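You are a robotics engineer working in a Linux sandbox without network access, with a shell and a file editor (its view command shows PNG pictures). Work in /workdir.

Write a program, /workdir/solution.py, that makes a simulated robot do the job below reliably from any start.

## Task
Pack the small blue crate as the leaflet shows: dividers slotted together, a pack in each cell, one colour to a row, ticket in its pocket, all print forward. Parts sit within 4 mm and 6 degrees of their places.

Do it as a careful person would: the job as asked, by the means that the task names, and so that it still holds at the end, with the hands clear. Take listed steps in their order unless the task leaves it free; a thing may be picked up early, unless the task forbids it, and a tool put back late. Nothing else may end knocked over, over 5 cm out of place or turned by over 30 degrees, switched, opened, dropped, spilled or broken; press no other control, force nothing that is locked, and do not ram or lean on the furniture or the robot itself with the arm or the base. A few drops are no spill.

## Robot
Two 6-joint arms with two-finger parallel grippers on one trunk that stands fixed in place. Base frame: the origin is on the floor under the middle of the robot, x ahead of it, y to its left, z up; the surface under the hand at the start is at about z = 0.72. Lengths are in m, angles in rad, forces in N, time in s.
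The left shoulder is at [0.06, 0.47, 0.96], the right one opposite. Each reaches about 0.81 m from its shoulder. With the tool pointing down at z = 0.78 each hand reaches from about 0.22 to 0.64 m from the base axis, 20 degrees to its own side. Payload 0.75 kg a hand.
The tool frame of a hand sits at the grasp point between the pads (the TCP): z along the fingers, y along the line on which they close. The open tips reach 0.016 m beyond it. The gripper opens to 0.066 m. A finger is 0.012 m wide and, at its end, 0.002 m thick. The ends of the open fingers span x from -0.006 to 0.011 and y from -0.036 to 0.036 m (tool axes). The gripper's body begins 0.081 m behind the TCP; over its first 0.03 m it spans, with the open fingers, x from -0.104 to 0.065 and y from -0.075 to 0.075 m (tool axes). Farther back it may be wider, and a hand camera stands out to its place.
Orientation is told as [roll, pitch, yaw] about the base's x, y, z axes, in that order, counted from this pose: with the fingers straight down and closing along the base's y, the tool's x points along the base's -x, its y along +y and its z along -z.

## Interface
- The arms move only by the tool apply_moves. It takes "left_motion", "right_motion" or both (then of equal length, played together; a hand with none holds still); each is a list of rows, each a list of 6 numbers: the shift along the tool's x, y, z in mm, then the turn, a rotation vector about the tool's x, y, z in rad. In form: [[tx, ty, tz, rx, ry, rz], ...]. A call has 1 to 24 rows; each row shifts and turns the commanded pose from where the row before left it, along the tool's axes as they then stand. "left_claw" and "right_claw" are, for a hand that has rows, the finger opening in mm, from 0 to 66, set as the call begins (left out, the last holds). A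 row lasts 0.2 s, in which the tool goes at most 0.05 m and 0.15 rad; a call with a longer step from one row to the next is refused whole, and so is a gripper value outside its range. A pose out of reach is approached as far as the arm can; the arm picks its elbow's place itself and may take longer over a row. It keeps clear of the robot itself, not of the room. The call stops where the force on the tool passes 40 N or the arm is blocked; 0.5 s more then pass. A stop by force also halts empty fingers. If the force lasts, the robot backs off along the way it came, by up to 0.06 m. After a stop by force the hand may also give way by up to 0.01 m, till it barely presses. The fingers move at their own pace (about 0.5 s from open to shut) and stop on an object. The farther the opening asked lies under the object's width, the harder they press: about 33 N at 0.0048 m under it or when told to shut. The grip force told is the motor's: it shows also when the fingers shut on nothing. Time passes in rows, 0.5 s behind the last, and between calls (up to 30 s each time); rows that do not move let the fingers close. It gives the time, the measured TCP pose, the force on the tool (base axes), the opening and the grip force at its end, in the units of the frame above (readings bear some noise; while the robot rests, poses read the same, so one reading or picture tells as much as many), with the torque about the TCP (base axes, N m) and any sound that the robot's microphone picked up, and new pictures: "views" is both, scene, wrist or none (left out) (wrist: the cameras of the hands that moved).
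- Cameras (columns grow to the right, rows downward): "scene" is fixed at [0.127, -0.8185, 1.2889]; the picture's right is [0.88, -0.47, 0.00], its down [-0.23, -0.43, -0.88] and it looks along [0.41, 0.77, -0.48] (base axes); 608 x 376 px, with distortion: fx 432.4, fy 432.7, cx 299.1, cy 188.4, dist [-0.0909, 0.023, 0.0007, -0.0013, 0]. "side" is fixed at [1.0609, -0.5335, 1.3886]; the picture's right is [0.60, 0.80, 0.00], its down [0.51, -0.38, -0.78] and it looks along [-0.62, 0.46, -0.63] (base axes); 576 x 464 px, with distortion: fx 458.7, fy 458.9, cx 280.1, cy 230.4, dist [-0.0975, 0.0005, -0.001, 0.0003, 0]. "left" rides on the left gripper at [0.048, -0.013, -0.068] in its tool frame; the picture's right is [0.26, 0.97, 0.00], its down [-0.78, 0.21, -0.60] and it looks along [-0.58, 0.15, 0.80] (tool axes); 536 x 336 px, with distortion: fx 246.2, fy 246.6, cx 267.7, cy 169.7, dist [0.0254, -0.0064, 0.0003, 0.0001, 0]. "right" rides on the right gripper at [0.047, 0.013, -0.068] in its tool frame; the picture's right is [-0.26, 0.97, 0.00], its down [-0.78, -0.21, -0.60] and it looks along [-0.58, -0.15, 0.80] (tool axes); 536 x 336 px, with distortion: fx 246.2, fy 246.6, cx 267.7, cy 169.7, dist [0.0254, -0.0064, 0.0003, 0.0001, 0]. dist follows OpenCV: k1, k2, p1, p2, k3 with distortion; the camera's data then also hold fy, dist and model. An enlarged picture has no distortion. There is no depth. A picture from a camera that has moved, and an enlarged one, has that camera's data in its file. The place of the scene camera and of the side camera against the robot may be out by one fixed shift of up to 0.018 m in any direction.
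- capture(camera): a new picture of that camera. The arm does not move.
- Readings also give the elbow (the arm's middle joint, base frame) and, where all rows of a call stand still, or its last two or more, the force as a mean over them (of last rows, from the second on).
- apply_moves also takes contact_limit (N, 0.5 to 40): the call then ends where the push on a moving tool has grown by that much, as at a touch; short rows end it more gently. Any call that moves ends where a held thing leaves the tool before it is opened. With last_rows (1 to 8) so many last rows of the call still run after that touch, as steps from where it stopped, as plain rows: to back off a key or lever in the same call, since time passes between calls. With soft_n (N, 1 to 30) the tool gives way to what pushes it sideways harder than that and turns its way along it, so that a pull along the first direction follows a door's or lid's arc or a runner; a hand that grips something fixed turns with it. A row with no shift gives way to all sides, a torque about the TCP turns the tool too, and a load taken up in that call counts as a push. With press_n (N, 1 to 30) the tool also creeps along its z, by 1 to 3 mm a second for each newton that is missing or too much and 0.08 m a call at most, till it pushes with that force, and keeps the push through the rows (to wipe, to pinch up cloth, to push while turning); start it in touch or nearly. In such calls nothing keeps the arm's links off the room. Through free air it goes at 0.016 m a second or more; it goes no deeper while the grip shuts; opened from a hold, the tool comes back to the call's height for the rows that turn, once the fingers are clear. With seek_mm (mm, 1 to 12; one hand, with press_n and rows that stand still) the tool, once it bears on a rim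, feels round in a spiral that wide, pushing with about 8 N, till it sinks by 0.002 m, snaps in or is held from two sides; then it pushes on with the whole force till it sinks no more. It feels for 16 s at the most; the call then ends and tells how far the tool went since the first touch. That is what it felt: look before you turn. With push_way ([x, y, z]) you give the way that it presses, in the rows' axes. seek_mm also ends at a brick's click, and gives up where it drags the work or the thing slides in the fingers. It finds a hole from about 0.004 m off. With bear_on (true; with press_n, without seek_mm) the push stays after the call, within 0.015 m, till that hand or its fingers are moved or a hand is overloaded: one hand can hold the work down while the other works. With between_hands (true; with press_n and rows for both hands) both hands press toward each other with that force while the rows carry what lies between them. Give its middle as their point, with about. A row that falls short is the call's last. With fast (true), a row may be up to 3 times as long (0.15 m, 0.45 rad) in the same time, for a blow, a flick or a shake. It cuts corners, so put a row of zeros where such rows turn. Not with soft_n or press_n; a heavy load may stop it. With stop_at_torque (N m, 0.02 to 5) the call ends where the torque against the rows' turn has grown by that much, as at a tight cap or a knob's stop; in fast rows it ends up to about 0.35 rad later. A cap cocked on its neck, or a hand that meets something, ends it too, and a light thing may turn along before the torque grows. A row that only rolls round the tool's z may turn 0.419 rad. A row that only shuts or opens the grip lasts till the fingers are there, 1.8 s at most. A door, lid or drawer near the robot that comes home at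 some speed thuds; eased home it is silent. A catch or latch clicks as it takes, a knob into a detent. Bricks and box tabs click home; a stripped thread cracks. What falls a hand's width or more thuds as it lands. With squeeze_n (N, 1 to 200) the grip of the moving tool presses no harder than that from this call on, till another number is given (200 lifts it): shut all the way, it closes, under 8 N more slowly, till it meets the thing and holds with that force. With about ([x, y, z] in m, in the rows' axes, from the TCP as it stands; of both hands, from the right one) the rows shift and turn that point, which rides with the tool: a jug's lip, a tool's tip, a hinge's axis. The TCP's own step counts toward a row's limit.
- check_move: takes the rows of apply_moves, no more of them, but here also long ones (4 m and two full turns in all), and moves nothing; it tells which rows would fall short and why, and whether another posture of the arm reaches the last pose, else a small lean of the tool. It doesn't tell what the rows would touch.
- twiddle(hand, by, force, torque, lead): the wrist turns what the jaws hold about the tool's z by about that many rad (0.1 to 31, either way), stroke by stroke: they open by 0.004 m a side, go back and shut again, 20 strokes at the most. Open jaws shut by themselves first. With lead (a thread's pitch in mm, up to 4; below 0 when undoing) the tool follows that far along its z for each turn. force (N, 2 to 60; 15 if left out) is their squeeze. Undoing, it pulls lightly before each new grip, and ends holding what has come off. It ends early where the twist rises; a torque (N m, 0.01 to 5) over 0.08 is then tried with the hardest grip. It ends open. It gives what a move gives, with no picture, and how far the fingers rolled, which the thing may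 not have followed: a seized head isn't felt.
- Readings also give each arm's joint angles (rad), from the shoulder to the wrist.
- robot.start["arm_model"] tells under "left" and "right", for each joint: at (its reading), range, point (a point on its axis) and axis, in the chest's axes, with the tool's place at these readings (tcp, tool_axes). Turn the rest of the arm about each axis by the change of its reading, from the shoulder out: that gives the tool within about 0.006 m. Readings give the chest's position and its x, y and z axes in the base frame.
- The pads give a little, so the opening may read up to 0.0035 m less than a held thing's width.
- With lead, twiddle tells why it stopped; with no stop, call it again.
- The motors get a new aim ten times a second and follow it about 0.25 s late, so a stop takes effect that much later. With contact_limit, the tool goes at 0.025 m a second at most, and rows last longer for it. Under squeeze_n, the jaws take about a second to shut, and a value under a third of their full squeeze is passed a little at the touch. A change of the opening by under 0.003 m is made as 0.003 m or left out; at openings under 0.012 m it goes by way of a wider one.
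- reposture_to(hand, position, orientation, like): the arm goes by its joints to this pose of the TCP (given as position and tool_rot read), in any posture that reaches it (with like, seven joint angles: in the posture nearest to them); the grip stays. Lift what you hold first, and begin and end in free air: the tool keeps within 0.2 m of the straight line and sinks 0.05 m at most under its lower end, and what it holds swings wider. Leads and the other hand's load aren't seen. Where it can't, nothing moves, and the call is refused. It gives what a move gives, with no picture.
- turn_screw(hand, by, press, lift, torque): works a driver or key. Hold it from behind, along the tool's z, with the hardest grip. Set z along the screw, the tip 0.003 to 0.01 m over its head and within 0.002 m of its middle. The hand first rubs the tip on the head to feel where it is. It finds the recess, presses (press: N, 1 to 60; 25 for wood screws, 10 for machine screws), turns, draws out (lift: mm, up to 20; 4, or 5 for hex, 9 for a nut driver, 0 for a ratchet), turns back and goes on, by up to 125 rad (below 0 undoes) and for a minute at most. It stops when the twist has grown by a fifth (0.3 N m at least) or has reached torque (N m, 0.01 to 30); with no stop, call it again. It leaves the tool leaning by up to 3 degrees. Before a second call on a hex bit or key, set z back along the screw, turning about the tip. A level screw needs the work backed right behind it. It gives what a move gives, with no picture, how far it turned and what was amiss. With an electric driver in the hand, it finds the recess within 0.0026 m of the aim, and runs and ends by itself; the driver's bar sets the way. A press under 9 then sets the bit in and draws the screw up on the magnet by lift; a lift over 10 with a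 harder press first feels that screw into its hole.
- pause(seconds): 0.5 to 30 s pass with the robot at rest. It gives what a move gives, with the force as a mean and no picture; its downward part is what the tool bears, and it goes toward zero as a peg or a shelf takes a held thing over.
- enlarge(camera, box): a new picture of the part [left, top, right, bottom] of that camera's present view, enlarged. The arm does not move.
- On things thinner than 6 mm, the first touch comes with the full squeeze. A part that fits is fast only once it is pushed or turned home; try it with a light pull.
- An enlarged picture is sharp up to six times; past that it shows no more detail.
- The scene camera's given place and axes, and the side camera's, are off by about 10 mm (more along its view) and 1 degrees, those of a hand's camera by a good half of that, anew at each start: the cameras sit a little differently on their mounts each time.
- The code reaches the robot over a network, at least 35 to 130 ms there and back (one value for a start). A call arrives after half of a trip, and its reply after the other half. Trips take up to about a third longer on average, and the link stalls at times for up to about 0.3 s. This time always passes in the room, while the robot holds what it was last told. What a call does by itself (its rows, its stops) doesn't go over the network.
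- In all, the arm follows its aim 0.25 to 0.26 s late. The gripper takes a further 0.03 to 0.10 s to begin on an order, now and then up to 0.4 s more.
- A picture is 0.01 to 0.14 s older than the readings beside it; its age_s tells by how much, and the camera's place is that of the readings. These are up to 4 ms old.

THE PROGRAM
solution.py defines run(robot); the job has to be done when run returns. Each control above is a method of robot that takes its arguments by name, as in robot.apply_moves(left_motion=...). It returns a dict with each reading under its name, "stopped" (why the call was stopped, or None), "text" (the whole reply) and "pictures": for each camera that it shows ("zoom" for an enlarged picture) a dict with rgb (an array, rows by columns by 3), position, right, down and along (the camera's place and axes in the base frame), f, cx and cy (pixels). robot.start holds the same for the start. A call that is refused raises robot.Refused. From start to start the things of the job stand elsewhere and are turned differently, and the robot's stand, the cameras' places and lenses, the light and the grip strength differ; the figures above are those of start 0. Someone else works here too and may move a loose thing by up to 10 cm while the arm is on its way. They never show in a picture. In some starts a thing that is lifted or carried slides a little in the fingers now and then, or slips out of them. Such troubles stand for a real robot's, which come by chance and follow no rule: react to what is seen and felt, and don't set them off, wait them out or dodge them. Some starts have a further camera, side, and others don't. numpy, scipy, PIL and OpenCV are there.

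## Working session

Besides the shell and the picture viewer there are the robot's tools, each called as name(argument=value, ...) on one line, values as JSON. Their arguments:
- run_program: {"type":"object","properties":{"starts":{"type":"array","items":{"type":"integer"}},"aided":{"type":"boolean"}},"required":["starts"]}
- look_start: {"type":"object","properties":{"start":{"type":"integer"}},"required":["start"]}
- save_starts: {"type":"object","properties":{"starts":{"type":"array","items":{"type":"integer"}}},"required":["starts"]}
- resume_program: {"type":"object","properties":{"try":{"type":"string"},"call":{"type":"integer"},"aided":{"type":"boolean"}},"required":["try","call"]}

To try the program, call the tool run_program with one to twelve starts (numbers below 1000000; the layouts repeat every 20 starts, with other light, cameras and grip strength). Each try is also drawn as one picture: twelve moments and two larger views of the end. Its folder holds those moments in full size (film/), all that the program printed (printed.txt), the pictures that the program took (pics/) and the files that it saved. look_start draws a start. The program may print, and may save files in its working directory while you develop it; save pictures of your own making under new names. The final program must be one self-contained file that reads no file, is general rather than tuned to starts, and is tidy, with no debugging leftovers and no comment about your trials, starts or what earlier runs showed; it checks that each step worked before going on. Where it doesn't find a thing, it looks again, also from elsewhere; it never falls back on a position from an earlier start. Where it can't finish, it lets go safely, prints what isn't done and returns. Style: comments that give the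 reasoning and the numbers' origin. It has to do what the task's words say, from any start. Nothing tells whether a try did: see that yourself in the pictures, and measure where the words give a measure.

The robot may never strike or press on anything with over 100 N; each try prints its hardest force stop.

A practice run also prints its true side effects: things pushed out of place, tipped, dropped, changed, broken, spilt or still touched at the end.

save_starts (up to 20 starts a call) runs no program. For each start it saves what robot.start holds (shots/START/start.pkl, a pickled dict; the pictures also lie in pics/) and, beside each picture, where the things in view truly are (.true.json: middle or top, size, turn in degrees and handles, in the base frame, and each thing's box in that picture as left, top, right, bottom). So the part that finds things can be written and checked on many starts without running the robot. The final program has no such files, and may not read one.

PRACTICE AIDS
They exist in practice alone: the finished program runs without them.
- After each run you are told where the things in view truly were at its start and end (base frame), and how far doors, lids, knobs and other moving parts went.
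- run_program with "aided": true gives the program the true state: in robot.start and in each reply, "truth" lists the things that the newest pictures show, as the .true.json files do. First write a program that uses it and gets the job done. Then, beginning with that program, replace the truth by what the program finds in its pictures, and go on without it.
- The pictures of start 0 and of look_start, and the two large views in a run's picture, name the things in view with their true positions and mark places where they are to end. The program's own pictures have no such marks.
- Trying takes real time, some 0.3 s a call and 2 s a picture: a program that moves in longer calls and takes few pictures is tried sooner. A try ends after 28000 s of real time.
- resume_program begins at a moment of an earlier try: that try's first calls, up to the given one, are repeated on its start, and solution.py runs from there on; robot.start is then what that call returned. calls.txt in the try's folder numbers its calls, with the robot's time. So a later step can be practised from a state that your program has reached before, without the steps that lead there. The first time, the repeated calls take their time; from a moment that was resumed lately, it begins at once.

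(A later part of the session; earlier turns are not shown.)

```bash
cd /workdir && cat src/30_vision.py src/40_things.py
```

```text
# ---------------------------------------------------------------------------
# Vision: things are unions of boxes, found and measured by their edges
# ---------------------------------------------------------------------------

def box(x, y, z, radius=0):
    """A box between these bounds (mm), its edges rounded by the radius."""
    return [min(x), min(y), min(z), max(x), max(y), max(z), radius]


class Shape:
    """A union of boxes, with points spaced along its edges and a test for its colour."""

    def __init__(self, boxes, is_own=None, spacing=5, fewest=1):
        self.boxes, self.is_own = np.array(boxes, float) * MM, is_own
        self.corners = np.where(CORNERS < 0, self.boxes[:, :3].min(0), self.boxes[:, 3:6].max(0))
        rows, axes = [], np.eye(3)
        for bounds in self.boxes:
            middle, half = (bounds[3:6] + bounds[:3]) / 2, (bounds[3:6] - bounds[:3]) / 2 - bounds[6]
            for axis, one, two in itertools.product(range(3), (-1, 1), (-1, 1)):
                along, first, second = axes[axis], one * axes[axis - 2], two * axes[axis - 1]
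                count = max(fewest, round(2 * half[axis] / (spacing * MM)))
                rows += [np.r_[middle + half * (first + second + along * ((2 * k + 1) / count - 1)),
                               along, first, second, bounds[6]] for k in range(count)]
        rows = np.array(rows)
        corners = rows[:, :3] + rows[:, 12:] * (rows[:, 6:9] + rows[:, 9:12])
        # Where another box adjoins, there is no edge.
        buried = [self.contains(corners + 0.35 * MM * (one * rows[:, 6:9] + two * rows[:, 9:12]))
                  for one, two in ((1, -1), (-1, 1), (1, 1))]
        self.edges = rows[~np.any(buried, 0)]

    def contains(self, points, margin=0):
        points = points[..., None, :]
        return ((points > self.boxes[:, :3] - margin) & (points < self.boxes[:, 3:6] + margin)).all(-1).any(-1)

    def first_hit(self, eye, points):
        """Where the rays from the eye through the points first meet the shape; 1 is at the point itself."""
        rays = points - eye
        per_metre = (1 / np.where(abs(rays) < 1e-9, 1e-9, rays)).astype(np.float32)
        inset = 0.3 * self.boxes[:, 6:] + 0.05 * MM
        low = (self.boxes[:, :3] + inset - eye).astype(np.float32)
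        high = (self.boxes[:, 3:6] - inset - eye).astype(np.float32)
        enter = np.zeros((len(points), len(low)), np.float32)
        leave = np.full_like(enter, np.inf)
        for axis in range(3):
            one, two = per_metre[:, axis, None] * low[:, axis], per_metre[:, axis, None] * high[:, axis]
            enter, leave = np.maximum(enter, np.minimum(one, two)), np.minimum(leave, np.maximum(one, two))
        return np.where(enter < leave, enter, np.inf).min(1)


def touches(points, solids, margin):
    """Which of the points lie within a margin of any of these (shape, pose)."""
    flat = points.reshape(-1, 3)
    columns, touching = flat.T.astype(np.float32, order="C"), np.zeros(len(flat), bool)
    for shape, pose in solids:
        bounds = apply(pose, shape.corners + margin * CORNERS).astype(np.float32)[..., None]
        near = np.flatnonzero(((columns > bounds.min(0)) & (columns < bounds.max(0))).all(0))
        touching[near] |= shape.contains(apply(inverse(pose), flat[near]), margin)
    return touching.reshape(points.shape[:-1])


class View:
    """A picture and the pose of its camera in the base frame."""

    def __init__(self, camera, picture, pose):
        self.camera, self.picture, self.pose = camera, picture, pose
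        # In the camera's axes: the (shape, pose) of the hands that were in the way, and the spread of its own pose.
        self.hands, self.spread = [], np.zeros((6, 0))
        self.rgb = np.asarray(picture["rgb"], np.float32)
        self.size = np.array(self.rgb.shape[1::-1])
        self.focal = np.array([picture["f"], picture.get("fy", picture["f"])])
        self.centre = np.array([picture["cx"], picture["cy"]]) - 0.5     # told from the first pixel's corner
        self.distortion = np.array(picture.get("dist", np.zeros(5)), float)

    def repainted(self, rgb):
        return View(self.camera, dict(self.picture, rgb=rgb), self.pose)

    def add_hand(self, shape, tool):
        self.hands.append((shape, inverse(self.pose) @ tool))

    def screens(self, solids):
        return [*solids, *((shape, self.pose @ pose) for shape, pose in self.hands)]

    def project(self, points):
        local = apply(inverse(self.pose), points)
        x, y = np.moveaxis(np.clip(local[..., :2] / np.maximum(local[..., 2:], MM), -1.6, 1.6), -1, 0)
        k1, k2, p1, p2, k3 = self.distortion
        r = x * x + y * y
        gain = 1 + r * (k1 + r * (k2 + r * k3))
        return self.centre + self.focal * np.stack([x * gain + 2 * p1 * x * y + p2 * (r + 2 * x * x),
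                                                    y * gain + p1 * (r + 2 * y * y) + 2 * p2 * x * y], -1)

    def shows(self, points):
        pixels = self.project(points)
        return (self.depth(points) > 0.02) & ((pixels > 3) & (pixels < self.size - 4)).all(-1)

    def sees(self, points, solids):
        """Whether the points are in the picture and hidden by none of these (shape, pose)."""
        clear = [shape.first_hit(apply(inverse(pose), self.pose[:3, 3]), apply(inverse(pose), points)) > 1
                 for shape, pose in self.screens(solids)]
        return np.all([self.shows(points), *clear], 0)

    def depth(self, points):
        return (points - self.pose[:3, 3]) @ self.pose[:3, 2]

    def on_level(self, pixels, height):
        """Where the rays through these pixels come down to that height."""
        flat = cv2.undistortPoints(((pixels - self.centre) / self.focal)[:, None], np.eye(3), self.distortion)[:, 0]
        rays = np.c_[flat, np.ones(len(flat))] @ self.pose[:3, :3].T
        return self.pose[:2, 3] + rays[:, :2] * (height - self.pose[2, 3]) / np.minimum(rays[:, 2:], -0.01)

    def colours(self, pixels):
        pixels = np.asarray(pixels, np.float32)
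        if not pixels.size:
            return np.zeros(pixels.shape[:-1] + (3,), np.float32)
        grid = pixels.reshape(len(pixels), -1, 2)
        return cv2.remap(self.rgb, grid, None, cv2.INTER_CUBIC, borderMode=cv2.BORDER_REPLICATE).reshape(
            pixels.shape[:-1] + (3,))

    def outlines(self):
        """All edges of the picture, once for each side: pixel, outward normal, colours inside and outside."""
        smooth = cv2.GaussianBlur(self.rgb, (0, 0), 0.7)
        dx, dy = (cv2.Scharr(smooth, -1, *order, scale=1 / 32) for order in ((1, 0), (0, 1)))
        strength = np.sqrt((dx * dx + dy * dy).sum(2))
        angle = np.arctan2(cv2.GaussianBlur((2 * dx * dy).sum(2), (0, 0), 1.3),
                           cv2.GaussianBlur((dx * dx - dy * dy).sum(2), (0, 0), 1.3)) / 2
        normals = np.dstack([np.cos(angle), np.sin(angle)])
        pixels = np.dstack(np.meshgrid(*map(np.arange, self.size))).astype(np.float32)
        before, after = (cv2.remap(strength, pixels + side * normals, None, cv2.INTER_LINEAR) for side in (-1, 1))
        crest = (strength > 0.6 * LEAST_CONTRAST) & (strength >= before) & (strength > after)
        one, two = (cv2.remap(smooth, pixels + side * normals, None, cv2.INTER_LINEAR)[crest] for side in (-1.5, 1.5))
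        shift = ((after - before) / (2 * (2 * strength - before - after) + 1e-6))[crest, None]
        pixels, normals = pixels[crest] + shift * normals[crest], normals[crest]
        return np.r_[pixels, pixels], np.r_[normals, -normals], np.r_[one, two], np.r_[two, one]


LEAST_CONTRAST = 6      # grey levels a pixel; the cameras' grain stays under this

Edges = collections.namedtuple("Edges", "points slopes offsets width floor view")
Fit = collections.namedtuple("Fit", "pose share least_share count covariance edges matched")


def is_robot(colours):
    """The arms and fingers are a dark grey."""
    brightest = colours.max(-1)
    return (brightest < 80) & (brightest - colours.min(-1) < 8 + 0.2 * brightest)


def visible_edges(view, shape, pose, others, outline_only):
    """The shape's edge points that this camera should see, with their direction and outward normal."""
    eye = apply(inverse(pose), view.pose[:3, 3])
    rows = shape.edges[view.shows(apply(pose, shape.edges[:, :3]))]
    middles, along, first, second, radius = np.split(rows, [3, 6, 9, 12], 1)
    sight = eye - middles
    one, two = (sight * first).sum(1), (sight * second).sum(1)
    outline = (one > 0) != (two > 0)
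    # The light comes from above, so a top face stands out from the side face below it.
    crease = ((first + second)[:, 2] > 0.5) & (np.minimum(one, two) > 0.15 * np.hypot(one, two))
    normals = unit(np.cross(sight, along))
    normals *= np.sign(np.where(outline, (normals * (first + second)).sum(1), -normals[:, 2]))[:, None]
    bulge = np.where(outline[:, None], normals, unit(first + second))
    keep = outline | (crease & (not outline_only))
    points, along, normals, bulge, radius, outline = (
        part[keep] for part in (middles + bulge * radius, along, normals, bulge, radius, outline))

    depth = view.depth(apply(pose, points))
    aside = normals * 2 * depth[:, None] / view.focal[0]
    behind = shape.first_hit(eye, points + aside + 0.3 * radius * normals)
    keep = shape.first_hit(eye, points + bulge * (0.3 * radius + 0.1 * MM)) > 1 - 0.3 * MM / depth
    keep &= np.isinf(behind) if outline_only else (behind > 1 + MM / depth) | ~outline
    keep &= np.isfinite(shape.first_hit(eye, points - 0.7 * aside))      # a narrower face is lost in the blur
    for other, other_pose in view.screens(others):
        into = inverse(other_pose) @ pose
        for side in (-1, 1):
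            keep &= other.first_hit(apply(into, eye), apply(into, points + side * aside)) > 1
    return points[keep], along[keep], normals[keep], outline[keep], np.isinf(behind[keep])


def find_edges(view, shape, pose, reach, others=(), outline_only=False):
    """For each visible edge point, the offsets (pixels) of the three nearest edges in the picture that could be it."""
    points, along, normals, outline, free = visible_edges(view, shape, pose, others, outline_only)
    pixels = view.project(apply(pose, points))
    tangents = unit(view.project(apply(pose, points + 0.1 * MM * along)) - pixels)
    across = tangents[:, ::-1] * [1, -1]
    scale = ((view.project(apply(pose, points + 0.1 * MM * normals)) - pixels) * across).sum(1) / (0.1 * MM)
    across, scale = across * np.sign(scale)[:, None], abs(scale)
    width = np.clip(reach * scale, 2, 40)
    span = np.ceil(width.max(initial=2)) + 2
    steps = np.arange(-span, span + 0.1, 0.5)
    line = pixels[:, None] + steps[:, None] * across[:, None]
    left, middle, right = (view.colours(line + shift * tangents[:, None]) for shift in (-1.2, 0, 1.2))
    profile = (left + middle + right) / 3
    change = np.linalg.norm(profile[:, 2:] - profile[:, :-2], axis=2)
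    before, here, after = change[:, 2:-4], change[:, 3:-3], change[:, 4:-2]
    inside, outside = profile[:, :-8], profile[:, 8:]
    good = (here >= before) & (here > after) & (here > LEAST_CONTRAST) & (abs(steps[4:-4]) <= width[:, None])
    good &= np.linalg.norm(right - left, axis=2)[:, 4:-4] < 0.9 * here + 4       # it runs the way it should
    good &= shape.is_own(inside, outside, outline[:, None], free[:, None]) & ~is_robot(outside)
    good &= here > 0.3 * (here * good).max(1, keepdims=True, initial=0)
    offsets = np.where(good, steps[4:-4] + 0.25 * (after - before) / np.maximum(2 * here - before - after, 1e-6), 1e3)
    offsets = np.take_along_axis(offsets, np.argsort(abs(offsets), 1)[:, :3], 1)
    keep = ~is_robot(profile[:, len(steps) // 2 + np.array([-4, 4])]).any(1)
    slopes = np.c_[normals, np.cross(points, normals)] * scale[:, None]
    floor = np.hypot(0.5, 0.2 * MM * scale)         # the pictures' and the models' own inexactness
    return Edges(points[keep], slopes[keep], offsets[keep], width[keep], floor[keep], np.full(keep.sum(), view))


def nearest_miss(shifts, offsets):
    misses = shifts[..., None] - offsets
    return np.take_along_axis(misses, abs(misses).argmin(-1)[..., None], -1)[..., 0]


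def fit(views, shape, pose, spread, reaches, others=(), outline_only=False):
    """Move the shape from this pose until its edges lie on those of the pictures.

    The columns of spread are the changes of pose that are to be expected (one standard deviation each, in the
    shape's axes); reaches tell how far from each edge to search (mm), round by round.
    """
    # Where a camera's own pose is in doubt, the shape may lie that much differently in its view alone.
    apart = block_diag(*(carried(inverse(pose) @ view.pose) @ view.spread for view in views))
    spreads, poses = [np.c_[spread, rows] for rows in np.split(apart, len(views))], [pose] * len(views)
    freedoms = 6 + apart.shape[1]
    moved, information = np.zeros(freedoms), np.eye(freedoms)
    for number, reach in enumerate(reaches):
        found = [find_edges(view, shape, seen, reach * MM, others, outline_only) for view, seen in zip(views, poses)]
        edges = Edges(*map(np.concatenate, zip(*found)))
        slopes = np.concatenate([some.slopes @ columns for some, columns in zip(found, spreads)])
        step, narrowing = np.zeros(freedoms), (2, 3, 4, 6, 8)
        if number == 0 and len(slopes):
            # Neighbouring edges look alike, so begin with the best of many guesses, not with the nearest edges.
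            random = np.random.default_rng(0)
            guesses = random.normal(size=(2000, freedoms)) * np.linspace(0, 1.5, 2000)[:, None]
            some = random.permutation(len(slopes))[:250]
            misses = nearest_miss(guesses @ slopes[some].T, edges.offsets[some]) / (edges.width[some] / 4)
            step, narrowing = guesses[(2 / (1 + misses ** 2)).sum(1).argmax()], (4, 4, 5, 6, 8)
        for part in narrowing:
            scatter = np.maximum(edges.width / part, edges.floor)
            misses = nearest_miss(slopes @ step, edges.offsets)
            # Neighbouring points err together, so four of them count as one.
            weights = 0.25 / (scatter * (1 + (misses / scatter) ** 2)) ** 2
            information = np.eye(freedoms) + slopes.T @ (slopes * weights[:, None])
            step = step - np.linalg.solve(information, moved + step + slopes.T @ (weights * misses))
        moved, pose = moved + step, pose @ twist(spread @ step[:6])
        poses = [seen @ twist(columns @ step) for seen, columns in zip(poses, spreads)]
    matched = abs(nearest_miss(slopes @ step, edges.offsets)) < 2 * edges.floor
    covariance = spread @ np.linalg.inv(information)[:6, :6] @ spread.T
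    # A view that shows next to nothing of what the others show is blocked, and doesn't count.
    shares = {view: matched[edges.view == view].mean() for view in set(edges.view)}
    counted = np.array([shares[view] >= 0.25 * max(shares.values()) for view in edges.view], bool)
    matched &= counted
    # A card that is out along its length still matches on its long edges; only the share in that direction drops.
    holds = slopes[:, :6] * (counted / edges.floor)[:, None] / 4
    least = eigvalsh(np.eye(6) + holds[matched].T @ holds[matched], np.eye(6) + holds.T @ holds)[0]
    return Fit(pose, matched.sum() / max(counted.sum(), 1), least, matched.sum(), covariance, edges, matched)


def spread_about(pivot, shifts, turns):
    """A spread of shifts (mm) along and turns (degrees) about the axes of a pivot, given in the shape's frame."""
    return carried(pivot) * np.r_[np.broadcast_to(shifts, 3) * MM, np.broadcast_to(turns, 3) * DEG]


def spread_of(covariance):
    values, vectors = np.linalg.eigh(covariance)
    return vectors * np.sqrt(np.maximum(values, 0))


def search_upright(views, is_own, lines, middle, radius, cell, count):
    """The likeliest places (x, y, yaw up to a half turn) of an upright thing within a radius of the middle.

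    lines are its level edges: (height, direction of the outward normal in quarter turns, distance from the
    thing's middle, length). Every edge of the pictures votes for the places at which it would be one of these.
    """
    votes = {}
    for number, view in enumerate(views):
        pixels, normals, inside, outside = view.outlines
        own = is_own(inside, outside, True, True) | is_own(inside, outside, False, False)
        own &= ~is_robot(inside) & ~is_robot(outside)
        for height in {line[0] for line in lines} if own.any() else ():
            places = view.on_level(pixels[own], height)
            tangents = unit(view.on_level(pixels[own] + normals[own, ::-1] * [-1, 1], height) - places)
            near = np.linalg.norm(places - middle, axis=1) < radius
            votes[number, height] = (places[near] - middle) @ [1, 1j], (tangents[near] @ [1, 1j]) * 1j
    size = 2 * int(radius / cell) + 3
    best, best_yaw = np.zeros((size, size), np.float32), np.zeros((size, size))
    for yaw in np.arange(0, np.pi, 2 * cell / max(line[3] for line in lines)):
        score, turn = np.zeros((size, size), np.float32), np.exp(1j * yaw)
        for (_, level), (places, normals) in votes.items():
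            for height, quarter, distance, length in lines:
                if height == level:
                    facing = (normals / (turn * 1j ** quarter)).real > np.cos(10 * DEG)
                    spots = (places[facing] / turn - distance * 1j ** quarter) / cell
                    marks = np.zeros_like(score)
                    marks[np.rint(spots.imag).astype(int).clip(-(size // 2), size // 2) + size // 2,
                          np.rint(spots.real).astype(int).clip(-(size // 2), size // 2) + size // 2] = 1
                    score += cv2.blur(marks, (round(length / cell) | 1, 1)[::1 if quarter % 2 else -1]) * length
        back = cv2.getRotationMatrix2D((size // 2, size // 2), -yaw / DEG, 1)
        score = cv2.warpAffine(cv2.GaussianBlur(score, (0, 0), 0.8), back, (size, size))
        best, best_yaw = np.maximum(best, score), np.where(score > best, yaw, best_yaw)
    found = []
    while len(found) < count and best.max() > 0:
        peak = np.array(cv2.minMaxLoc(best)[3])
        yaw = best_yaw[peak[1], peak[0]]
        found.append((*(middle + (peak - size // 2) * cell), yaw))
        # The same edges also vote for places farther along them.
        along = 0.4 * max(line[3] for line in lines) / cell * np.array([np.cos(yaw), np.sin(yaw)])
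        cv2.line(best, (peak - along).astype(int), (peak + along).astype(int), 0, int(0.03 / cell))
    return found

# ---------------------------------------------------------------------------
# The things of the job; sizes in mm, measured on enlarged pictures of them
# ---------------------------------------------------------------------------

TABLE = 0.72
BOTH = (-1, 1)


def colour_test(hues, saturations):
    """A test whether the hue (degrees) and the saturation of colours lie between these bounds."""
    def test(colours):
        red, green, blue = np.moveaxis(colours, -1, 0)
        hue = np.arctan2(np.sqrt(3) * (green - blue), 2 * red - green - blue) / DEG
        saturation = 1 - colours.min(-1) / np.maximum(colours.max(-1), 1)
        return (hue >= hues[0]) & (hue <= hues[1]) & (saturation >= saturations[0]) & (saturation <= saturations[1])
    return test


def is_blue(colours):
    return colours[..., 2] - colours[..., 0] > 0.2 * (colours[..., 2] + colours[..., 0]) + 6


def edge_test(is_own, stands_out):
    """A test whether colours could lie inside and outside an edge of a thing.

    An edge is an outline or else a crease; it is free where no part of the thing lies behind it. A thing stands
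    out if little round it has its colour.
    """
    def test(inside, outside, outline, free):
        beyond = is_own(outside)
        return is_own(inside) & np.where(
            outline, ~(beyond & free & stands_out), beyond & (inside.sum(-1) > 1.15 * outside.sum(-1)))
    return test


def crate_boxes():
    """The crate's origin is under its middle, x along it, and the pocket (its front) faces -y."""
    boxes = [box((-138, 138), (-76.5, 76.5), (0, 6)), box((-42.4, 42.4), (-80, -85), (26, 82)),
             box((-40, 40), (-93.4, -90.4), (30, 62), 1)]
    for side in BOTH:
        long_wall, short_wall = (side * 76.5, side * 80), (side * 138, side * 141.5)
        for band in ((0, 18), (41, 47), (70, 82)):
            boxes += [box((-141.5, 141.5), long_wall, band), box(short_wall, (-76.5, 76.5), band)]
        boxes += [box((k * 13.9 - 2.75, k * 13.9 + 2.75), long_wall, (18, 70)) for k in range(-10, 11)]
        boxes += [box(short_wall, (k * 15.5 - 2.75, k * 15.5 + 2.75), (18, 70)) for k in range(-5, 6)]
        boxes += [box((-146, 146), (side * 76.5, side * 84.5), (79.5, 88), 0.9),
                  box((side * 138, side * 146), (-84.5, 84.5), (79.5, 88), 0.9),
                  box((side * 36.5, side * 40), (-84.5, -93.4), (30, 71), 1)]
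        for groove, rib in itertools.product(BOTH, BOTH):
            boxes += [box((groove * 46 + rib * 2.3, groove * 46 + rib * 5.3), (side * 76.5, side * 71.5), (5, 66), 1),
                      box((side * 138, side * 133), (groove * 25.5 + rib * 2.3, groove * 25.5 + rib * 5.3), (5, 66), 1)]
    return boxes


CRATE = Shape(crate_boxes(), edge_test(is_blue, True))
CRATE_HULL = Shape([box((-146, 146), (-84.5, 84.5), (79.5, 88), 0.9), box((-141.5, 141.5), (-80, 80), (0, 81))],
                   CRATE.is_own)
CRATE_WALLS = Shape([box((-146, 146), (side * 76.5, side * 84.5), (0, 88)) for side in BOTH]
                    + [box((side * 138, side * 146), (-84.5, 84.5), (0, 88)) for side in BOTH]
                    + [box((x * 40.7, x * 51.3), (y * 71.5, y * 76.5), (0, 66)) for x in BOTH for y in BOTH]
                    + [box((x * 133, x * 138), (y * 20.2, y * 30.8), (0, 66)) for x in BOTH for y in BOTH]
                    + [box((-40, 40), (-93.4, -84.5), (30, 71))])
CRATE_LINES = [(TABLE + height * MM, quarter, halves[quarter % 2] * MM, 2 * halves[1 - quarter % 2] * MM)
               for height, halves in ((88, (146, 84.5)), (0, (141.5, 80))) for quarter in range(4)]


def slotted(half, slot, whole, split):
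    """The boxes of a divider: one level is whole, the other is split by two slots."""
    tabs = (-half, -slot - 2), (2 - slot, slot - 2), (slot + 2, half)
    return [box((-half, half), (-1.5, 1.5), whole)] + [box(tab, (-1.5, 1.5), split) for tab in tabs]


class Kind:
    """A kind of part. Its origin is under its middle, x along it, and its print faces -y.

    shape is what the cameras measure, pinched is that in the fingers, and solid is all of it. bite is how far below
    its top it is held. On its way in it stops at stages: the height of its foot, and how far aside that may be.
    lean is by how many degrees it may stand aslant.
    """

    is_pack = False

    def __init__(self, name, boxes, is_own, bite, homes, stages, lean=0.3):
        self.name, self.bite, self.stages, self.lean = name, bite * MM, stages, lean
        self.shape = self.pinched = self.solid = Shape(boxes, is_own, 3, 3)
        self.half, self.half_thickness, self.height = self.shape.boxes[:, 3:6].max(0)
        self.foot = np.array([[side * self.half, 0, 0] for side in BOTH])
        self.homes = [upright(x * MM, y * MM, z * MM, yaw * DEG) for x, y, z, yaw in homes]

    def ways_round(self, home):
        """The dividers bear no print, so either way round will do for them."""
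        return [home, home @ HALF_TURN] if self in DIVIDERS else [home]


class PackKind(Kind):
    """The clear bag shows no steady edges, so a pack is measured by its header card, which the fingers flatten."""

    is_pack = True

    def __init__(self, name, is_own, row):
        header, flattened = (box((-43.3, 43.3), (-half, half), (109, 136), half / 2) for half in (3, 1.8))
        super().__init__(name, [header], edge_test(is_own, False), 18, [(x, row, 6, 0) for x in (0, -92, 92)],
                         [(94, 2), (58, 5), (7.5, 2)])
        self.pinched = Shape([flattened], self.shape.is_own, 3, 3)
        self.solid = Shape([header, box((-38, 38), (-21, 21), (0, 70)), box((-39, 39), (-12, 12), (70, 92))])


CARDBOARD = edge_test(colour_test((15, 44), (0.2, 1)), False)
LONG = Kind("long divider", slotted(137, 46, (0, 35), (35, 70)), CARDBOARD, 22, [(0, y, 6, 0) for y in (-25.5, 25.5)],
            [(95, 1.4), (72, 1.8), (52, 5), (4, 5)])
SHORT = Kind("short divider", slotted(75.5, 25.5, (35, 70), (0, 35)), CARDBOARD, 18, [(x, 0, 6, 90) for x in (-46, 46)],
             [(94, 1.4), (58, 5), (4, 5)])
GREEN = PackKind("green pack", colour_test((75, 170), (0.12, 1)), 51)
YELLOW = PackKind("yellow pack", colour_test((36, 64), (0.2, 1)), 0)
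RED = PackKind("red pack", colour_test((-20, 22), (0.25, 1)), -51)
TICKET = Kind("ticket", [box((-34, 34), (-1, 1), (0, 72))], edge_test(colour_test((-180, 180), (0, 0.33)), True), 14,
              [(0, -88, 40, 0)], [(94, 1.4), (53, 2.5), (42, 2)], lean=2)
DIVIDERS, PRINTED = [LONG, SHORT], [GREEN, YELLOW, RED, TICKET]
KINDS = DIVIDERS + PRINTED      # in the leaflet's order

# A hand with its fingers a little open, in the tool's axes: the fingers in three steps, rail, camera, drive, wrist.
HAND = Shape([box((-3, 10), (-9, 9), (-8, 16)), box((-10, 15), (-19, 19), (-36, -8)),
              box((-22, 24), (-30, 30), (-78, -36)), box((-20, 24), (-76, 76), (-100, -78)),
              box((46, 68), (-26, 26), (-100, -68)), box((-114, -20), (-23, 23), (-125, -96)),
              box((-35, 46), (-35, 35), (-230, -100))], spacing=12)


@functools.cache
def fingers(opening):
    """The two fingers at an opening (mm), as their own camera sees them: they widen from the tips to the rail."""
    return Shape([box((-4 - 0.17 * back, 10 + 0.2 * back), (side * opening / 2, side * (opening / 2 + 0.45 * back)),
                      (16 - back, 26 - back)) for back in range(10, 90, 10) for side in BOTH], spacing=100)
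```

```bash
cd /workdir && cat src/50_eyes.py src/60_bench.py
```

```text
# ---------------------------------------------------------------------------
# Cameras and calibration
# ---------------------------------------------------------------------------

Shot = collections.namedtuple("Shot", "view arm angles")

# What a hand may give up to get a view, least first: side and height (rad), share of the distance, its own yaw.
VIEW_CHOICES = sorted(itertools.product(np.arange(-8, 9) * 0.2, np.arange(-2, 4) * 0.12, (-0.3, -0.15, 0, 0.15),
                                        (-0.8, -0.4, 0, 0.4, 0.8)),
                      key=lambda choice: np.linalg.norm(np.multiply(choice, [1, 2, 2.5, 0.6])))


def is_aloft(arm, pose):
    """Whether the arm can hold this pose clear of its own shoulder and well above all that stands on the table."""
    wrist = apply(pose, [0, 0, -arm.hand])
    return (pose[2, 3] > 0.95 and wrist[0] > 0.1 and np.linalg.norm((wrist - arm.shoulder)[:2]) > 0.22
            and arm.room(pose) > 0.14)


def fit_camera(view, crate, doubt, reaches):
    """The crate as a camera sees it that may be off by so many mm, and by a quarter as many degrees."""
    return fit([view], CRATE, crate, spread_about(inverse(crate) @ view.pose, doubt, doubt / 4), reaches)


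def spot_crate(view, middle, radius):
    """The crate in a single picture whose camera pose is only roughly known, or None."""
    # The windows all look alike, so they are painted over until the outline is found.
    blue = is_blue(view.rgb).astype(np.uint8)
    outlines = cv2.findContours(blue, cv2.RETR_EXTERNAL, cv2.CHAIN_APPROX_SIMPLE)[0]
    solid = cv2.erode(cv2.drawContours(blue, outlines, -1, 1, cv2.FILLED), np.ones((3, 3)))
    plain = view.repainted(np.where(solid[..., None], (40, 90, 170), view.rgb))
    found = []
    for x, y, yaw in search_upright([plain], CRATE.is_own, CRATE_LINES, middle, radius, 8 * MM, 3):
        rough = fit([plain], CRATE_HULL, upright(x, y, TABLE, yaw), spread_about(np.eye(4), 15, 4),
                    (40, 25, 14, 8), outline_only=True)
        found.append(fit([view], CRATE, rough.pose, spread_about(np.eye(4), 4, 1), (5, 3, 2)))
        if found[-1].share > 0.55:
            break
    return max((one for one in found if one.share > 0.3 and one.count > 200), key=lambda one: one.share, default=None)


class Eyes:
    """The cameras, and where they truly are."""

    def __init__(self, link, arms):
        self.link, self.arms = link, arms
        self.pictures = link.robot.start["pictures"]
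        self.fixed = {name: told_pose(picture) for name, picture in self.pictures.items() if name not in arms}

    def pose(self, camera):
        return self.arms[camera].camera() if camera in self.arms else self.fixed[camera]

    def picture(self, camera, points):
        whole = View(camera, self.pictures[camera], self.pose(camera))
        if points is not None:
            pixels = np.clip(whole.project(points), 0, whole.size)
            size = whole.size * max(1 / 6, *(np.ptp(pixels, axis=0) + 12) / whole.size)
            if size[0] < 0.8 * whole.size[0]:
                corner = np.clip((pixels.min(0) + pixels.max(0) - size) / 2, 0, whole.size - size)
                reply = self.link.call("enlarge", camera=camera, box=[*map(round, np.r_[corner, corner + size])])
                return reply["pictures"]["zoom"]
        return self.link.call("capture", camera=camera)["pictures"][camera]

    def look(self, camera, points=None):
        """A new view; where points are given, enlarged as far as shows them all."""
        view = View(camera, self.picture(camera, points), self.pose(camera))
        for side, arm in self.arms.items():
            view.add_hand(fingers(round(arm.opening() / MM)) if side == camera else HAND, arm.tool())
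        return view

    def aim(self, arm, target, heading, distance, elevation):
        """Bring a hand's camera as near as it can get to that place about the target."""
        for swing, rise, nearer, spin in VIEW_CHOICES:
            up, around = elevation + rise, heading + swing
            eye = target + distance * (1 - nearer) * np.array(
                [np.cos(up) * np.cos(around), np.cos(up) * np.sin(around), np.sin(up)])
            pose = arm.looking(eye, target, around + np.pi + spin)
            if is_aloft(arm, pose):
                arm.travel(pose)
                return arm.set_fingers(66)
        raise Trouble(f"the {arm.side} hand can't get a view")

    def park(self, arm):
        arm.travel(frame([0.32, 0.55 * arm.outward, 1.06]) @ DOWN)

    def first_sight(self):
        """The crate's rough pose: from where the cameras are, else from above the table."""
        middle = np.array([0.42, 0.0])      # of the hands' common reach
        for camera in self.pictures:
            found = spot_crate(self.look(camera), middle, 0.5)
            if found:
                return found.pose
        for arm, other in itertools.permutations(self.arms.values()):
            self.park(other)
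            for y in arm.outward * np.array([0.05, 0.25]):
                arm.travel(arm.looking(np.array([0.28, y + 0.1 * arm.outward, 1.15]), np.array([0.42, y, TABLE]), 0))
                found = spot_crate(self.look(arm.side), middle, 0.5)
                if found:
                    return found.pose
        raise Trouble("the crate was not found")

    def calibration_poses(self, arm, crate, random, count=11):
        """Poses high over the table that show the crate, with joint angles as unlike each other as can be."""
        target, poses = apply(crate, [0, 0, 0.06]), []
        for _ in range(4000):
            eye = np.array([random.uniform(0.18, target[0] + 0.03), arm.outward * random.uniform(-0.12, 0.42),
                            random.uniform(1.0, 1.16)])
            pose = arm.looking(eye, target + random.normal(0, 0.02, 3), random.uniform(-np.pi, np.pi))
            if (-pose[2, 2] > np.cos(42 * DEG) and 0.27 < np.linalg.norm(eye - target) < 0.5
                    and apply(pose, [0, 0, -arm.hand])[0] < target[0] + 0.03 and is_aloft(arm, pose)):
                poses.append(pose)
        if len(poses) < count:
            raise Trouble(f"the {arm.side} hand can't get a view of the crate")
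        angles = arm.backward(np.array(poses))
        scaled, chosen = angles / angles.std(0), [angles[:, 5].argmin(), angles[:, 5].argmax()]
        while len(chosen) < count:
            chosen.append(np.linalg.norm(scaled[:, None] - scaled[chosen], axis=2).min(1).argmax())
        return [poses[k] for k in sorted(chosen, key=lambda k: angles[k, 5])]

    def calibrate(self, random):
        """Find the errors of the arms and cameras from views of the crate; gives its pose and the hands' views."""
        crate, shots = self.first_sight(), []
        for arm, other in itertools.permutations(self.arms.values()):
            self.park(other)
            if shots:
                # Both hands are out of the way now, and their views before and after vouch for the crate's place.
                around = apply(crate, CORNERS * [0.2, 0.14, 0.07] + [0, 0, 0.04])
                fixed_views = [self.look(camera, around) for camera in self.fixed]
            for pose in self.calibration_poses(arm, crate, random):
                arm.travel(pose)
                shots.append(Shot(self.look(arm.side), arm, arm.angles()))
        # Alone, a view can be out by a window's width. Together they place each camera well enough to rule that out.
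        crate, _ = self.adjust(crate, shots, [spot_crate(shot.view, crate[:2, 3], 0.3) for shot in shots], 1)
        for doubt, reaches in ((0.3, (6, 4, 2)), (0.1, (4, 2)), (0, (3, 2))):
            # Only the pocket tells the crate's front from its back.
            ways = [(pose, [fit_camera(shot.view, pose, 0.7 + 4 * doubt, reaches) for shot in shots])
                    for pose in (crate, crate @ HALF_TURN)]
            crate, found = max(ways, key=lambda way: sum(one.share for one in way[1]))
            crate, agreeing = self.adjust(crate, shots, found, doubt)
        if min(agreeing.count(arm) for arm in self.arms.values()) < 9:
            raise Trouble("the views of the crate don't agree")
        for view in fixed_views:
            self.place_fixed(view, crate)
        return crate, [shot.view for shot in shots]

    def place_fixed(self, view, crate):
        """Find a fixed camera's true pose by the crate; one that doesn't show it well is left out."""
        rough = spot_crate(view, crate[:2, 3], 0.3)
        guesses = [fit_camera(view, crate, 8, (30, 15, 8, 4)), *[rough] * bool(rough)]
        found = max((fit_camera(view, facing_like(guess.pose, crate), 4, (4, 3, 2)) for guess in guesses),
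                    key=lambda one: one.share)
        say(view.camera, found.share, found.count, _sh(inverse(crate) @ found.pose))
        self.fixed[view.camera] = crate @ inverse(found.pose) @ view.pose
        if found.share < 0.4:
            del self.fixed[view.camera]

    def adjust(self, crate, shots, found, doubt):
        """Set the arms' errors so that all views agree on the crate. Gives its pose and the arms of those that do."""
        sightings = []
        for shot, one in zip(shots, found):
            if one and one.count > 150:
                # The readings' own steps come to about 0.4 mm and 0.1 degrees at the hand.
                loose = np.c_[spread_about(inverse(one.pose) @ shot.view.pose, 0.4, 0.1),
                              spread_about(np.eye(4), 4 * doubt, 2 * doubt)]
                weight = np.linalg.inv(np.linalg.cholesky(one.covariance + loose @ loose.T))
                sightings.append((shot, inverse(shot.view.pose) @ facing_like(one.pose, crate), weight))

        def unpack(values):
            errors = dict(zip(self.arms.values(), values[3:].reshape(2, 4, 6) * ARM_DOUBT))
            return upright(values[0], values[1], TABLE, values[2]), errors

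        def misses(values):
            pose, errors = unpack(values)
            return np.reshape([weight @ untwist(inverse(shot.arm.camera_at(shot.angles, errors[shot.arm]) @ seen) @ pose)
                               for shot, seen, weight in sightings], (-1, 6))

        def tempered(values):
            rows = misses(values)
            squares = (rows ** 2).sum(1, keepdims=True) / 9 + 1e-9
            return np.r_[(rows * np.sqrt(np.log1p(squares) / squares)).ravel(), values[3:], values[:3] - first[:3]]

        first = np.r_[crate[:2, 3], yaw_of(crate), np.ravel([arm.errors / ARM_DOUBT for arm in self.arms.values()])]
        best = least_squares(tempered, first, ftol=1e-3).x
        crate, errors = unpack(best)
        for shot in shots:
            shot.arm.errors = errors[shot.arm]
            shot.view.pose = shot.arm.camera_at(shot.angles, shot.arm.errors)
        return crate, [shot.arm for (shot, *_), miss in zip(sightings, misses(best)) if np.linalg.norm(miss) < 4]




# ---------------------------------------------------------------------------
# What stands where
# ---------------------------------------------------------------------------

STANDING = TABLE + 0.006        # about where a loose part's foot is: on the table, the tray or in the stand
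FOG = Shape([box((-3000, 3000), (-3000, 3000), (-500, 0))], spacing=6000)       # hides all that lies below it
STAND = Shape([box((-72, 72), (-24, 24), (-20, 20))])       # the part of the stand that is round one card
MAP_CELL = 0.006
MAP_X, MAP_Y = np.arange(0.1, 0.8, MAP_CELL), np.arange(-0.6, 0.6, MAP_CELL)


class Part:
    """A part and its pose; home is its place in the crate's frame, once it has been seen to sit there."""

    def __init__(self, kind, pose):
        self.kind, self.pose, self.home, self.tries = kind, pose, None, 0


def fit_sheet(views, shape, pose, spread, reaches, others):
    """Only its short ends tell where a sheet is along its length, so other places are tried until they match too."""
    def ends(one):
        return one.matched @ (0.05 + unit(one.edges.slopes[:, :3])[:, 0] ** 2)

    first = fit(views, shape, pose, spread, reaches, others)
    for shift in (7, -7, 14, -14, 21, -21) if first.share > 0.3 and first.least_share < 0.25 else ():
        other = fit(views, shape, first.pose @ frame([shift * MM, 0, 0]), spread, (7, 4, 2), others)
        if other.least_share >= 0.25 and ends(other) > ends(first) + 1:
            return other
    return first


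def fit_standing(views, kind, pose, others, doubt):
    """Measure a standing part, known to so many mm, by its top 30 mm; lower down, what holds it may hide it."""
    top = frame([0, 0, kind.height])
    pose = upright(*(pose @ top)[:3, 3], yaw_of(pose)) @ inverse(top)
    spread = spread_about(top, [doubt, doubt, doubt / 2], [kind.lean, 0.7, doubt / 2])
    return fit_sheet(views, kind.shape, pose, spread, (2.5 * doubt, doubt + 1, 2),
                     [*others, (FOG, raised(pose @ top, -0.03))])


def fit_held(views, kind, pose, pinch, others):
    """Measure a pinched part: it may have slid and turned between the fingers, but hardly across them."""
    found = []
    for doubt, reaches in ((2, (6, 3, 2)), (7, (18, 10, 5, 2)), (14, (35, 18, 10, 5, 2))):
        spread = spread_about(frame(pinch), [doubt, 1.5, doubt], [0.4, doubt, 0.7])
        found.append(fit_sheet(views, kind.pinched, pose, spread, reaches, others))
        if found[-1].share > 0.55 and found[-1].least_share > 0.3:
            break
    # A wider search finds some match more easily, so it has to be clearly better.
    return found[np.argmax([one.share * one.count * 0.87 ** number for number, one in enumerate(found)])]


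def print_evidence(views, part, others):
    """Above 0 where the pictures show print on the part's -y face or none on the other, below 0 for the reverse.

    One clear view square on to a face counts 1.
    """
    kind, evidence = part.kind, 0
    grid = np.array([[x, 0, z] for z in kind.height - np.linspace(0.008, 0.022, 8)
                     for x in np.linspace(-0.7, 0.7, 30) * kind.half])
    for view in views:
        facing = unit(apply(inverse(part.pose), view.pose[:3, 3]) - grid.mean(0))[1]
        points = apply(part.pose, grid + [0, np.sign(facing) * kind.half_thickness, 0])
        colours = view.colours(view.project(points))
        if abs(facing) > 0.25 and view.sees(points, others).all() and is_robot(colours).mean() < 0.15:
            # Print varies the brightness along a line by a tenth or more, grain by a fiftieth.
            lines = colours.sum(1).reshape(8, -1)
            roughness = (lines / cv2.blur(lines, (9, 1))).std()
            evidence -= np.clip(roughness / 0.02 - 2, -1, 1) * facing * abs(facing)
    return evidence


def find_parts(views, kind, count, middle, others):
    """Up to so many parts of a kind that stand round the middle, clear of the other things."""
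    lines = [(STANDING + kind.height, quarter, kind.half_thickness, 2 * kind.half) for quarter in (1, 3)]
    crest = np.array([[x, 0, kind.height - 0.01] for x in np.linspace(-0.8, 0.8, 9) * kind.half])
    found, parts = [], []
    for x, y, yaw in search_upright(views, kind.shape.is_own, lines, middle, 0.65, 3 * MM, count + 14):
        guess = upright(x, y, STANDING, yaw)
        near = [view for view in views if np.linalg.norm(view.pose[:2, 3] - [x, y]) < 0.42]
        sure = [(kind.solid, one.pose) for one in found if one.share > 0.7 and one.count > 100]
        if near and len(sure) < count and not touches(apply(guess, crest), others + sure, 0.006).any():
            found.append(fit_standing(near, kind, guess, others, 5))
    for one in sorted(found, key=lambda one: -one.share ** 2 * one.count):
        taken = others + [(kind.solid, part.pose) for part in parts]
        if one.share > 0.5 and one.count > 70 and not touches(apply(one.pose, crest), taken, 0.006).any():
            parts.append(Part(kind, one.pose))
    return parts[:count]


class Bench:
    """The crate, the parts and the bare table, as last seen."""

    def __init__(self, eyes):
        self.eyes, self.random = eyes, np.random.default_rng(0)
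        self.parts, self.stands, self.earlier = [], [], []
        self.crate = self.bare = None

    def solids(self, *without):
        return [(CRATE_WALLS, self.crate)] + self.part_solids(*without)

    def part_solids(self, *without):
        return [(part.kind.solid, part.pose) for part in self.parts if part not in without]

    def packed(self):
        return [part for part in self.parts if part.home is not None]

    def loose(self, kind):
        return [part for part in self.parts if part.kind is kind and part.home is None]

    def vacant(self, kind):
        return [home for home in kind.homes if not any(part.home is home for part in self.parts)]

    def lacking(self, kind):
        return len(self.vacant(kind)) - len(self.loose(kind))

    def holds(self, pose):
        return (abs(apply(inverse(self.crate), pose[:3, 3])[:2]) < [0.146, 0.095]).all()

    def set_crate(self, pose):
        """Note a new pose of the crate; what is in it goes along."""
        level = upright(*pose[:2, 3], TABLE, yaw_of(pose))
        for part in self.packed():
            part.pose = level @ inverse(self.crate) @ part.pose
        self.crate = level

    def track_crate(self, views):
        """Follow the crate, and place each view by it. Tells whether it was still within 12 mm of where it had been."""
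        def measure(pose):
            level = facing_like(upright(*pose[:2, 3], TABLE, yaw_of(pose)), before)
            return [fit([view], CRATE, level, spread, (7, 3, 2), self.part_solids()) for view in views]

        def share(fits):
            return sum(one.share * one.count for one in fits) / (sum(one.count for one in fits) + 20)

        before, spread = self.crate, spread_about(np.eye(4), 2, 0.4)        # a calibrated arm is about that good
        found = measure(before)
        for source in (*views, *self.eyes.fixed):
            if share(found) < 0.55:
                say('CRATE LOST', [(round(one.share, 2), one.count) for one in found])
                rough = spot_crate(source if source in views else self.eyes.look(source), before[:2, 3], 0.35)
                found = max(found, measure(rough.pose), key=share) if rough else found
        if share(found) < 0.4:
            raise Missing("the crate is not where it was")
        weights = [one.count * (one.count > 40 and one.share > 0.6 * share(found)) for one in found]
        self.set_crate(before @ twist(np.average([untwist(inverse(before) @ one.pose) for one in found], 0,
                                                 np.add(weights, 1e-6))))
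        for view, one, weight in zip(views, found, weights):
            if weight:
                view.pose = self.crate @ inverse(one.pose) @ view.pose
            view.spread = carried(inverse(view.pose) @ self.crate) @ (spread_of(one.covariance) if weight else spread)
            view.note = '%.2f/%d' % (one.share, one.count)
        return abs(apply(self.crate, CRATE.corners) - apply(before, CRATE.corners)).max() < 12 * MM

    def nearest_home(self, part):
        homes = self.vacant(part.kind) if part.home is None else [part.home]
        return min(homes, key=lambda home: np.linalg.norm((self.crate @ home - part.pose)[:3, 3]))

    def judge(self, part):
        """Note whether a part sits in its home. Its first tries are held to less than the 4 mm and 6 degrees asked."""
        home, middle = self.nearest_home(part), frame([0, 0, part.kind.height / 2])
        # A divider's ends are hidden in the grooves, but the walls leave it only 1 mm to go that way.
        limits = np.r_[(16 if part.kind in DIVIDERS else 4) * MM, 4 * MM, 4 * MM, [6 * DEG] * 3]
        misses = [untwist(inverse(place @ middle) @ part.pose @ middle) / limits
                  for place in part.kind.ways_round(self.crate @ home)]
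        worst = np.linalg.norm(np.reshape(misses, (-1, 2, 3)), axis=2).max(1).min()
        say('   judged', part.kind.name, '%.2f' % worst, (min(misses, key=np.linalg.norm) * limits / np.repeat([MM, DEG], 3)).round(1))
        part.home = home if worst < (0.75 if part.tries < 3 else 1) else None

    def inspect(self):
        """Measure what is in the crate, with each hand looking at it from two sides."""
        target, views = apply(self.crate, [0, 0, 0.11]), []
        for arm, other in itertools.permutations(self.eyes.arms.values()):
            self.eyes.park(other)
            for heading in (165, 95):
                self.eyes.aim(arm, target, heading * DEG * arm.outward, 0.32, 55 * DEG)
                views.append(self.eyes.look(arm.side))
        self.eyes.park(arm)
        views += [self.eyes.look(camera, apply(self.crate, CRATE.corners * [1, 1, 1.7])) for camera in self.eyes.fixed]
        self.track_crate(views)
        inside = [part for part in self.parts if self.holds(part.pose)]
        # Packs hide the dividers, and also keep them in place.
        for part in [part for part in inside if part.kind in PRINTED] or inside:
            guess = facing_like(self.crate @ self.nearest_home(part), part.pose)
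            found = fit_standing(views, part.kind, guess, self.solids(part), 3)
            say('   inspected %.2f %.2f/%d' % (found.share, found.least_share, found.count), 'print %.2f' % print_evidence(views, part, self.solids(part)))
            if found.share > 0.45 and found.count > 40:
                part.pose = found.pose
                self.judge(part)
            elif part.home is None:
                self.parts.remove(part)

    def survey(self):
        """Find the loose parts and the bare table, with each hand looking over its side of the crate."""
        views = []
        for again in range(3):
            for arm, other in itertools.permutations(self.eyes.arms.values()):
                self.eyes.park(other)
                for aside, heading in ((0.2, 180), (0.32, 140), (0.38, 90), (0.26, 70)):
                    target = np.r_[self.crate[:2, 3] + [-0.03, aside * arm.outward], TABLE + 0.1]
                    target[:2] += again * self.random.uniform(-0.06, 0.06, 2)
                    self.eyes.aim(arm, target, (heading + 20 * again) * DEG * arm.outward, 0.38, 58 * DEG)
                    views.append(self.eyes.look(arm.side))
            self.track_crate(views[-8::4])
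            self.parts = [part for part in self.parts if self.holds(part.pose)]
            for kind in KINDS:
                if self.lacking(kind):
                    self.parts += find_parts(views, kind, self.lacking(kind), self.crate[:2, 3], self.solids())
            if not any(map(self.lacking, KINDS)):
                break
        for kind in PRINTED:
            for part in self.loose(kind):
                self.find_print(part, views)
        self.map_table(self.earlier + views)
        self.earlier = []

    def find_print(self, part, views):
        """Turn the part's pose so that its print faces -y; look at it closely where the views leave that open."""
        arm, other = sorted(self.eyes.arms.values(), key=lambda arm: np.linalg.norm(arm.shoulder - part.pose[:3, 3]))
        side = np.sign(apply(inverse(part.pose), arm.shoulder)[1])
        top = apply(part.pose, [0, 0, part.kind.height])
        for elevation in (45, 35, 55):
            if abs(print_evidence(views, part, self.solids(part))) < 0.25:
                self.eyes.park(other)
                self.eyes.aim(arm, top, yaw_of(part.pose) + side * np.pi / 2, 0.3, elevation * DEG)
                views.append(self.eyes.look(arm.side, top + 0.05 * CORNERS))
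        if print_evidence(views, part, self.solids(part)) < 0:
            part.pose = part.pose @ HALF_TURN

    def map_table(self, views):
        """The table is bare where most views that reach it show its yellow cloth or its wood."""
        points = np.array([[x, y, TABLE] for x in MAP_X for y in MAP_Y])
        colours = np.array([view.colours(view.project(points)) for view in views])
        seen = ~is_robot(colours) & [view.sees(points, self.solids()) for view in views]
        bare = (seen & colour_test((28, 68), (0.3, 1))(colours)).sum(0) > 0.6 * seen.sum(0)
        bare |= touches(points, [(CRATE_HULL, self.crate)], 0.012)
        # Specks and scraps of tape, up to 25 square centimetres, are no obstacle.
        _, labels, stats, _ = cv2.connectedComponentsWithStats((~bare).astype(np.uint8).reshape(len(MAP_X), -1))
        bare |= stats[labels.ravel(), cv2.CC_STAT_AREA] * MAP_CELL ** 2 < 0.0025
        # The cards' stand is as brown as the wood, so it is known only by the cards that were seen in it.
        self.stands += [(STAND, part.pose) for kind in (*DIVIDERS, TICKET) for part in self.loose(kind)]
        self.bare = (bare & ~touches(points, self.stands, 0)).reshape(len(MAP_X), -1)

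    def is_bare(self, points):
        cells = np.rint((points[..., :2] - [MAP_X[0], MAP_Y[0]]) / MAP_CELL).astype(int) + 1
        return np.pad(self.bare, 1)[tuple(np.moveaxis(np.clip(cells, 0, np.add(self.bare.shape, 1)), -1, 0))]
```

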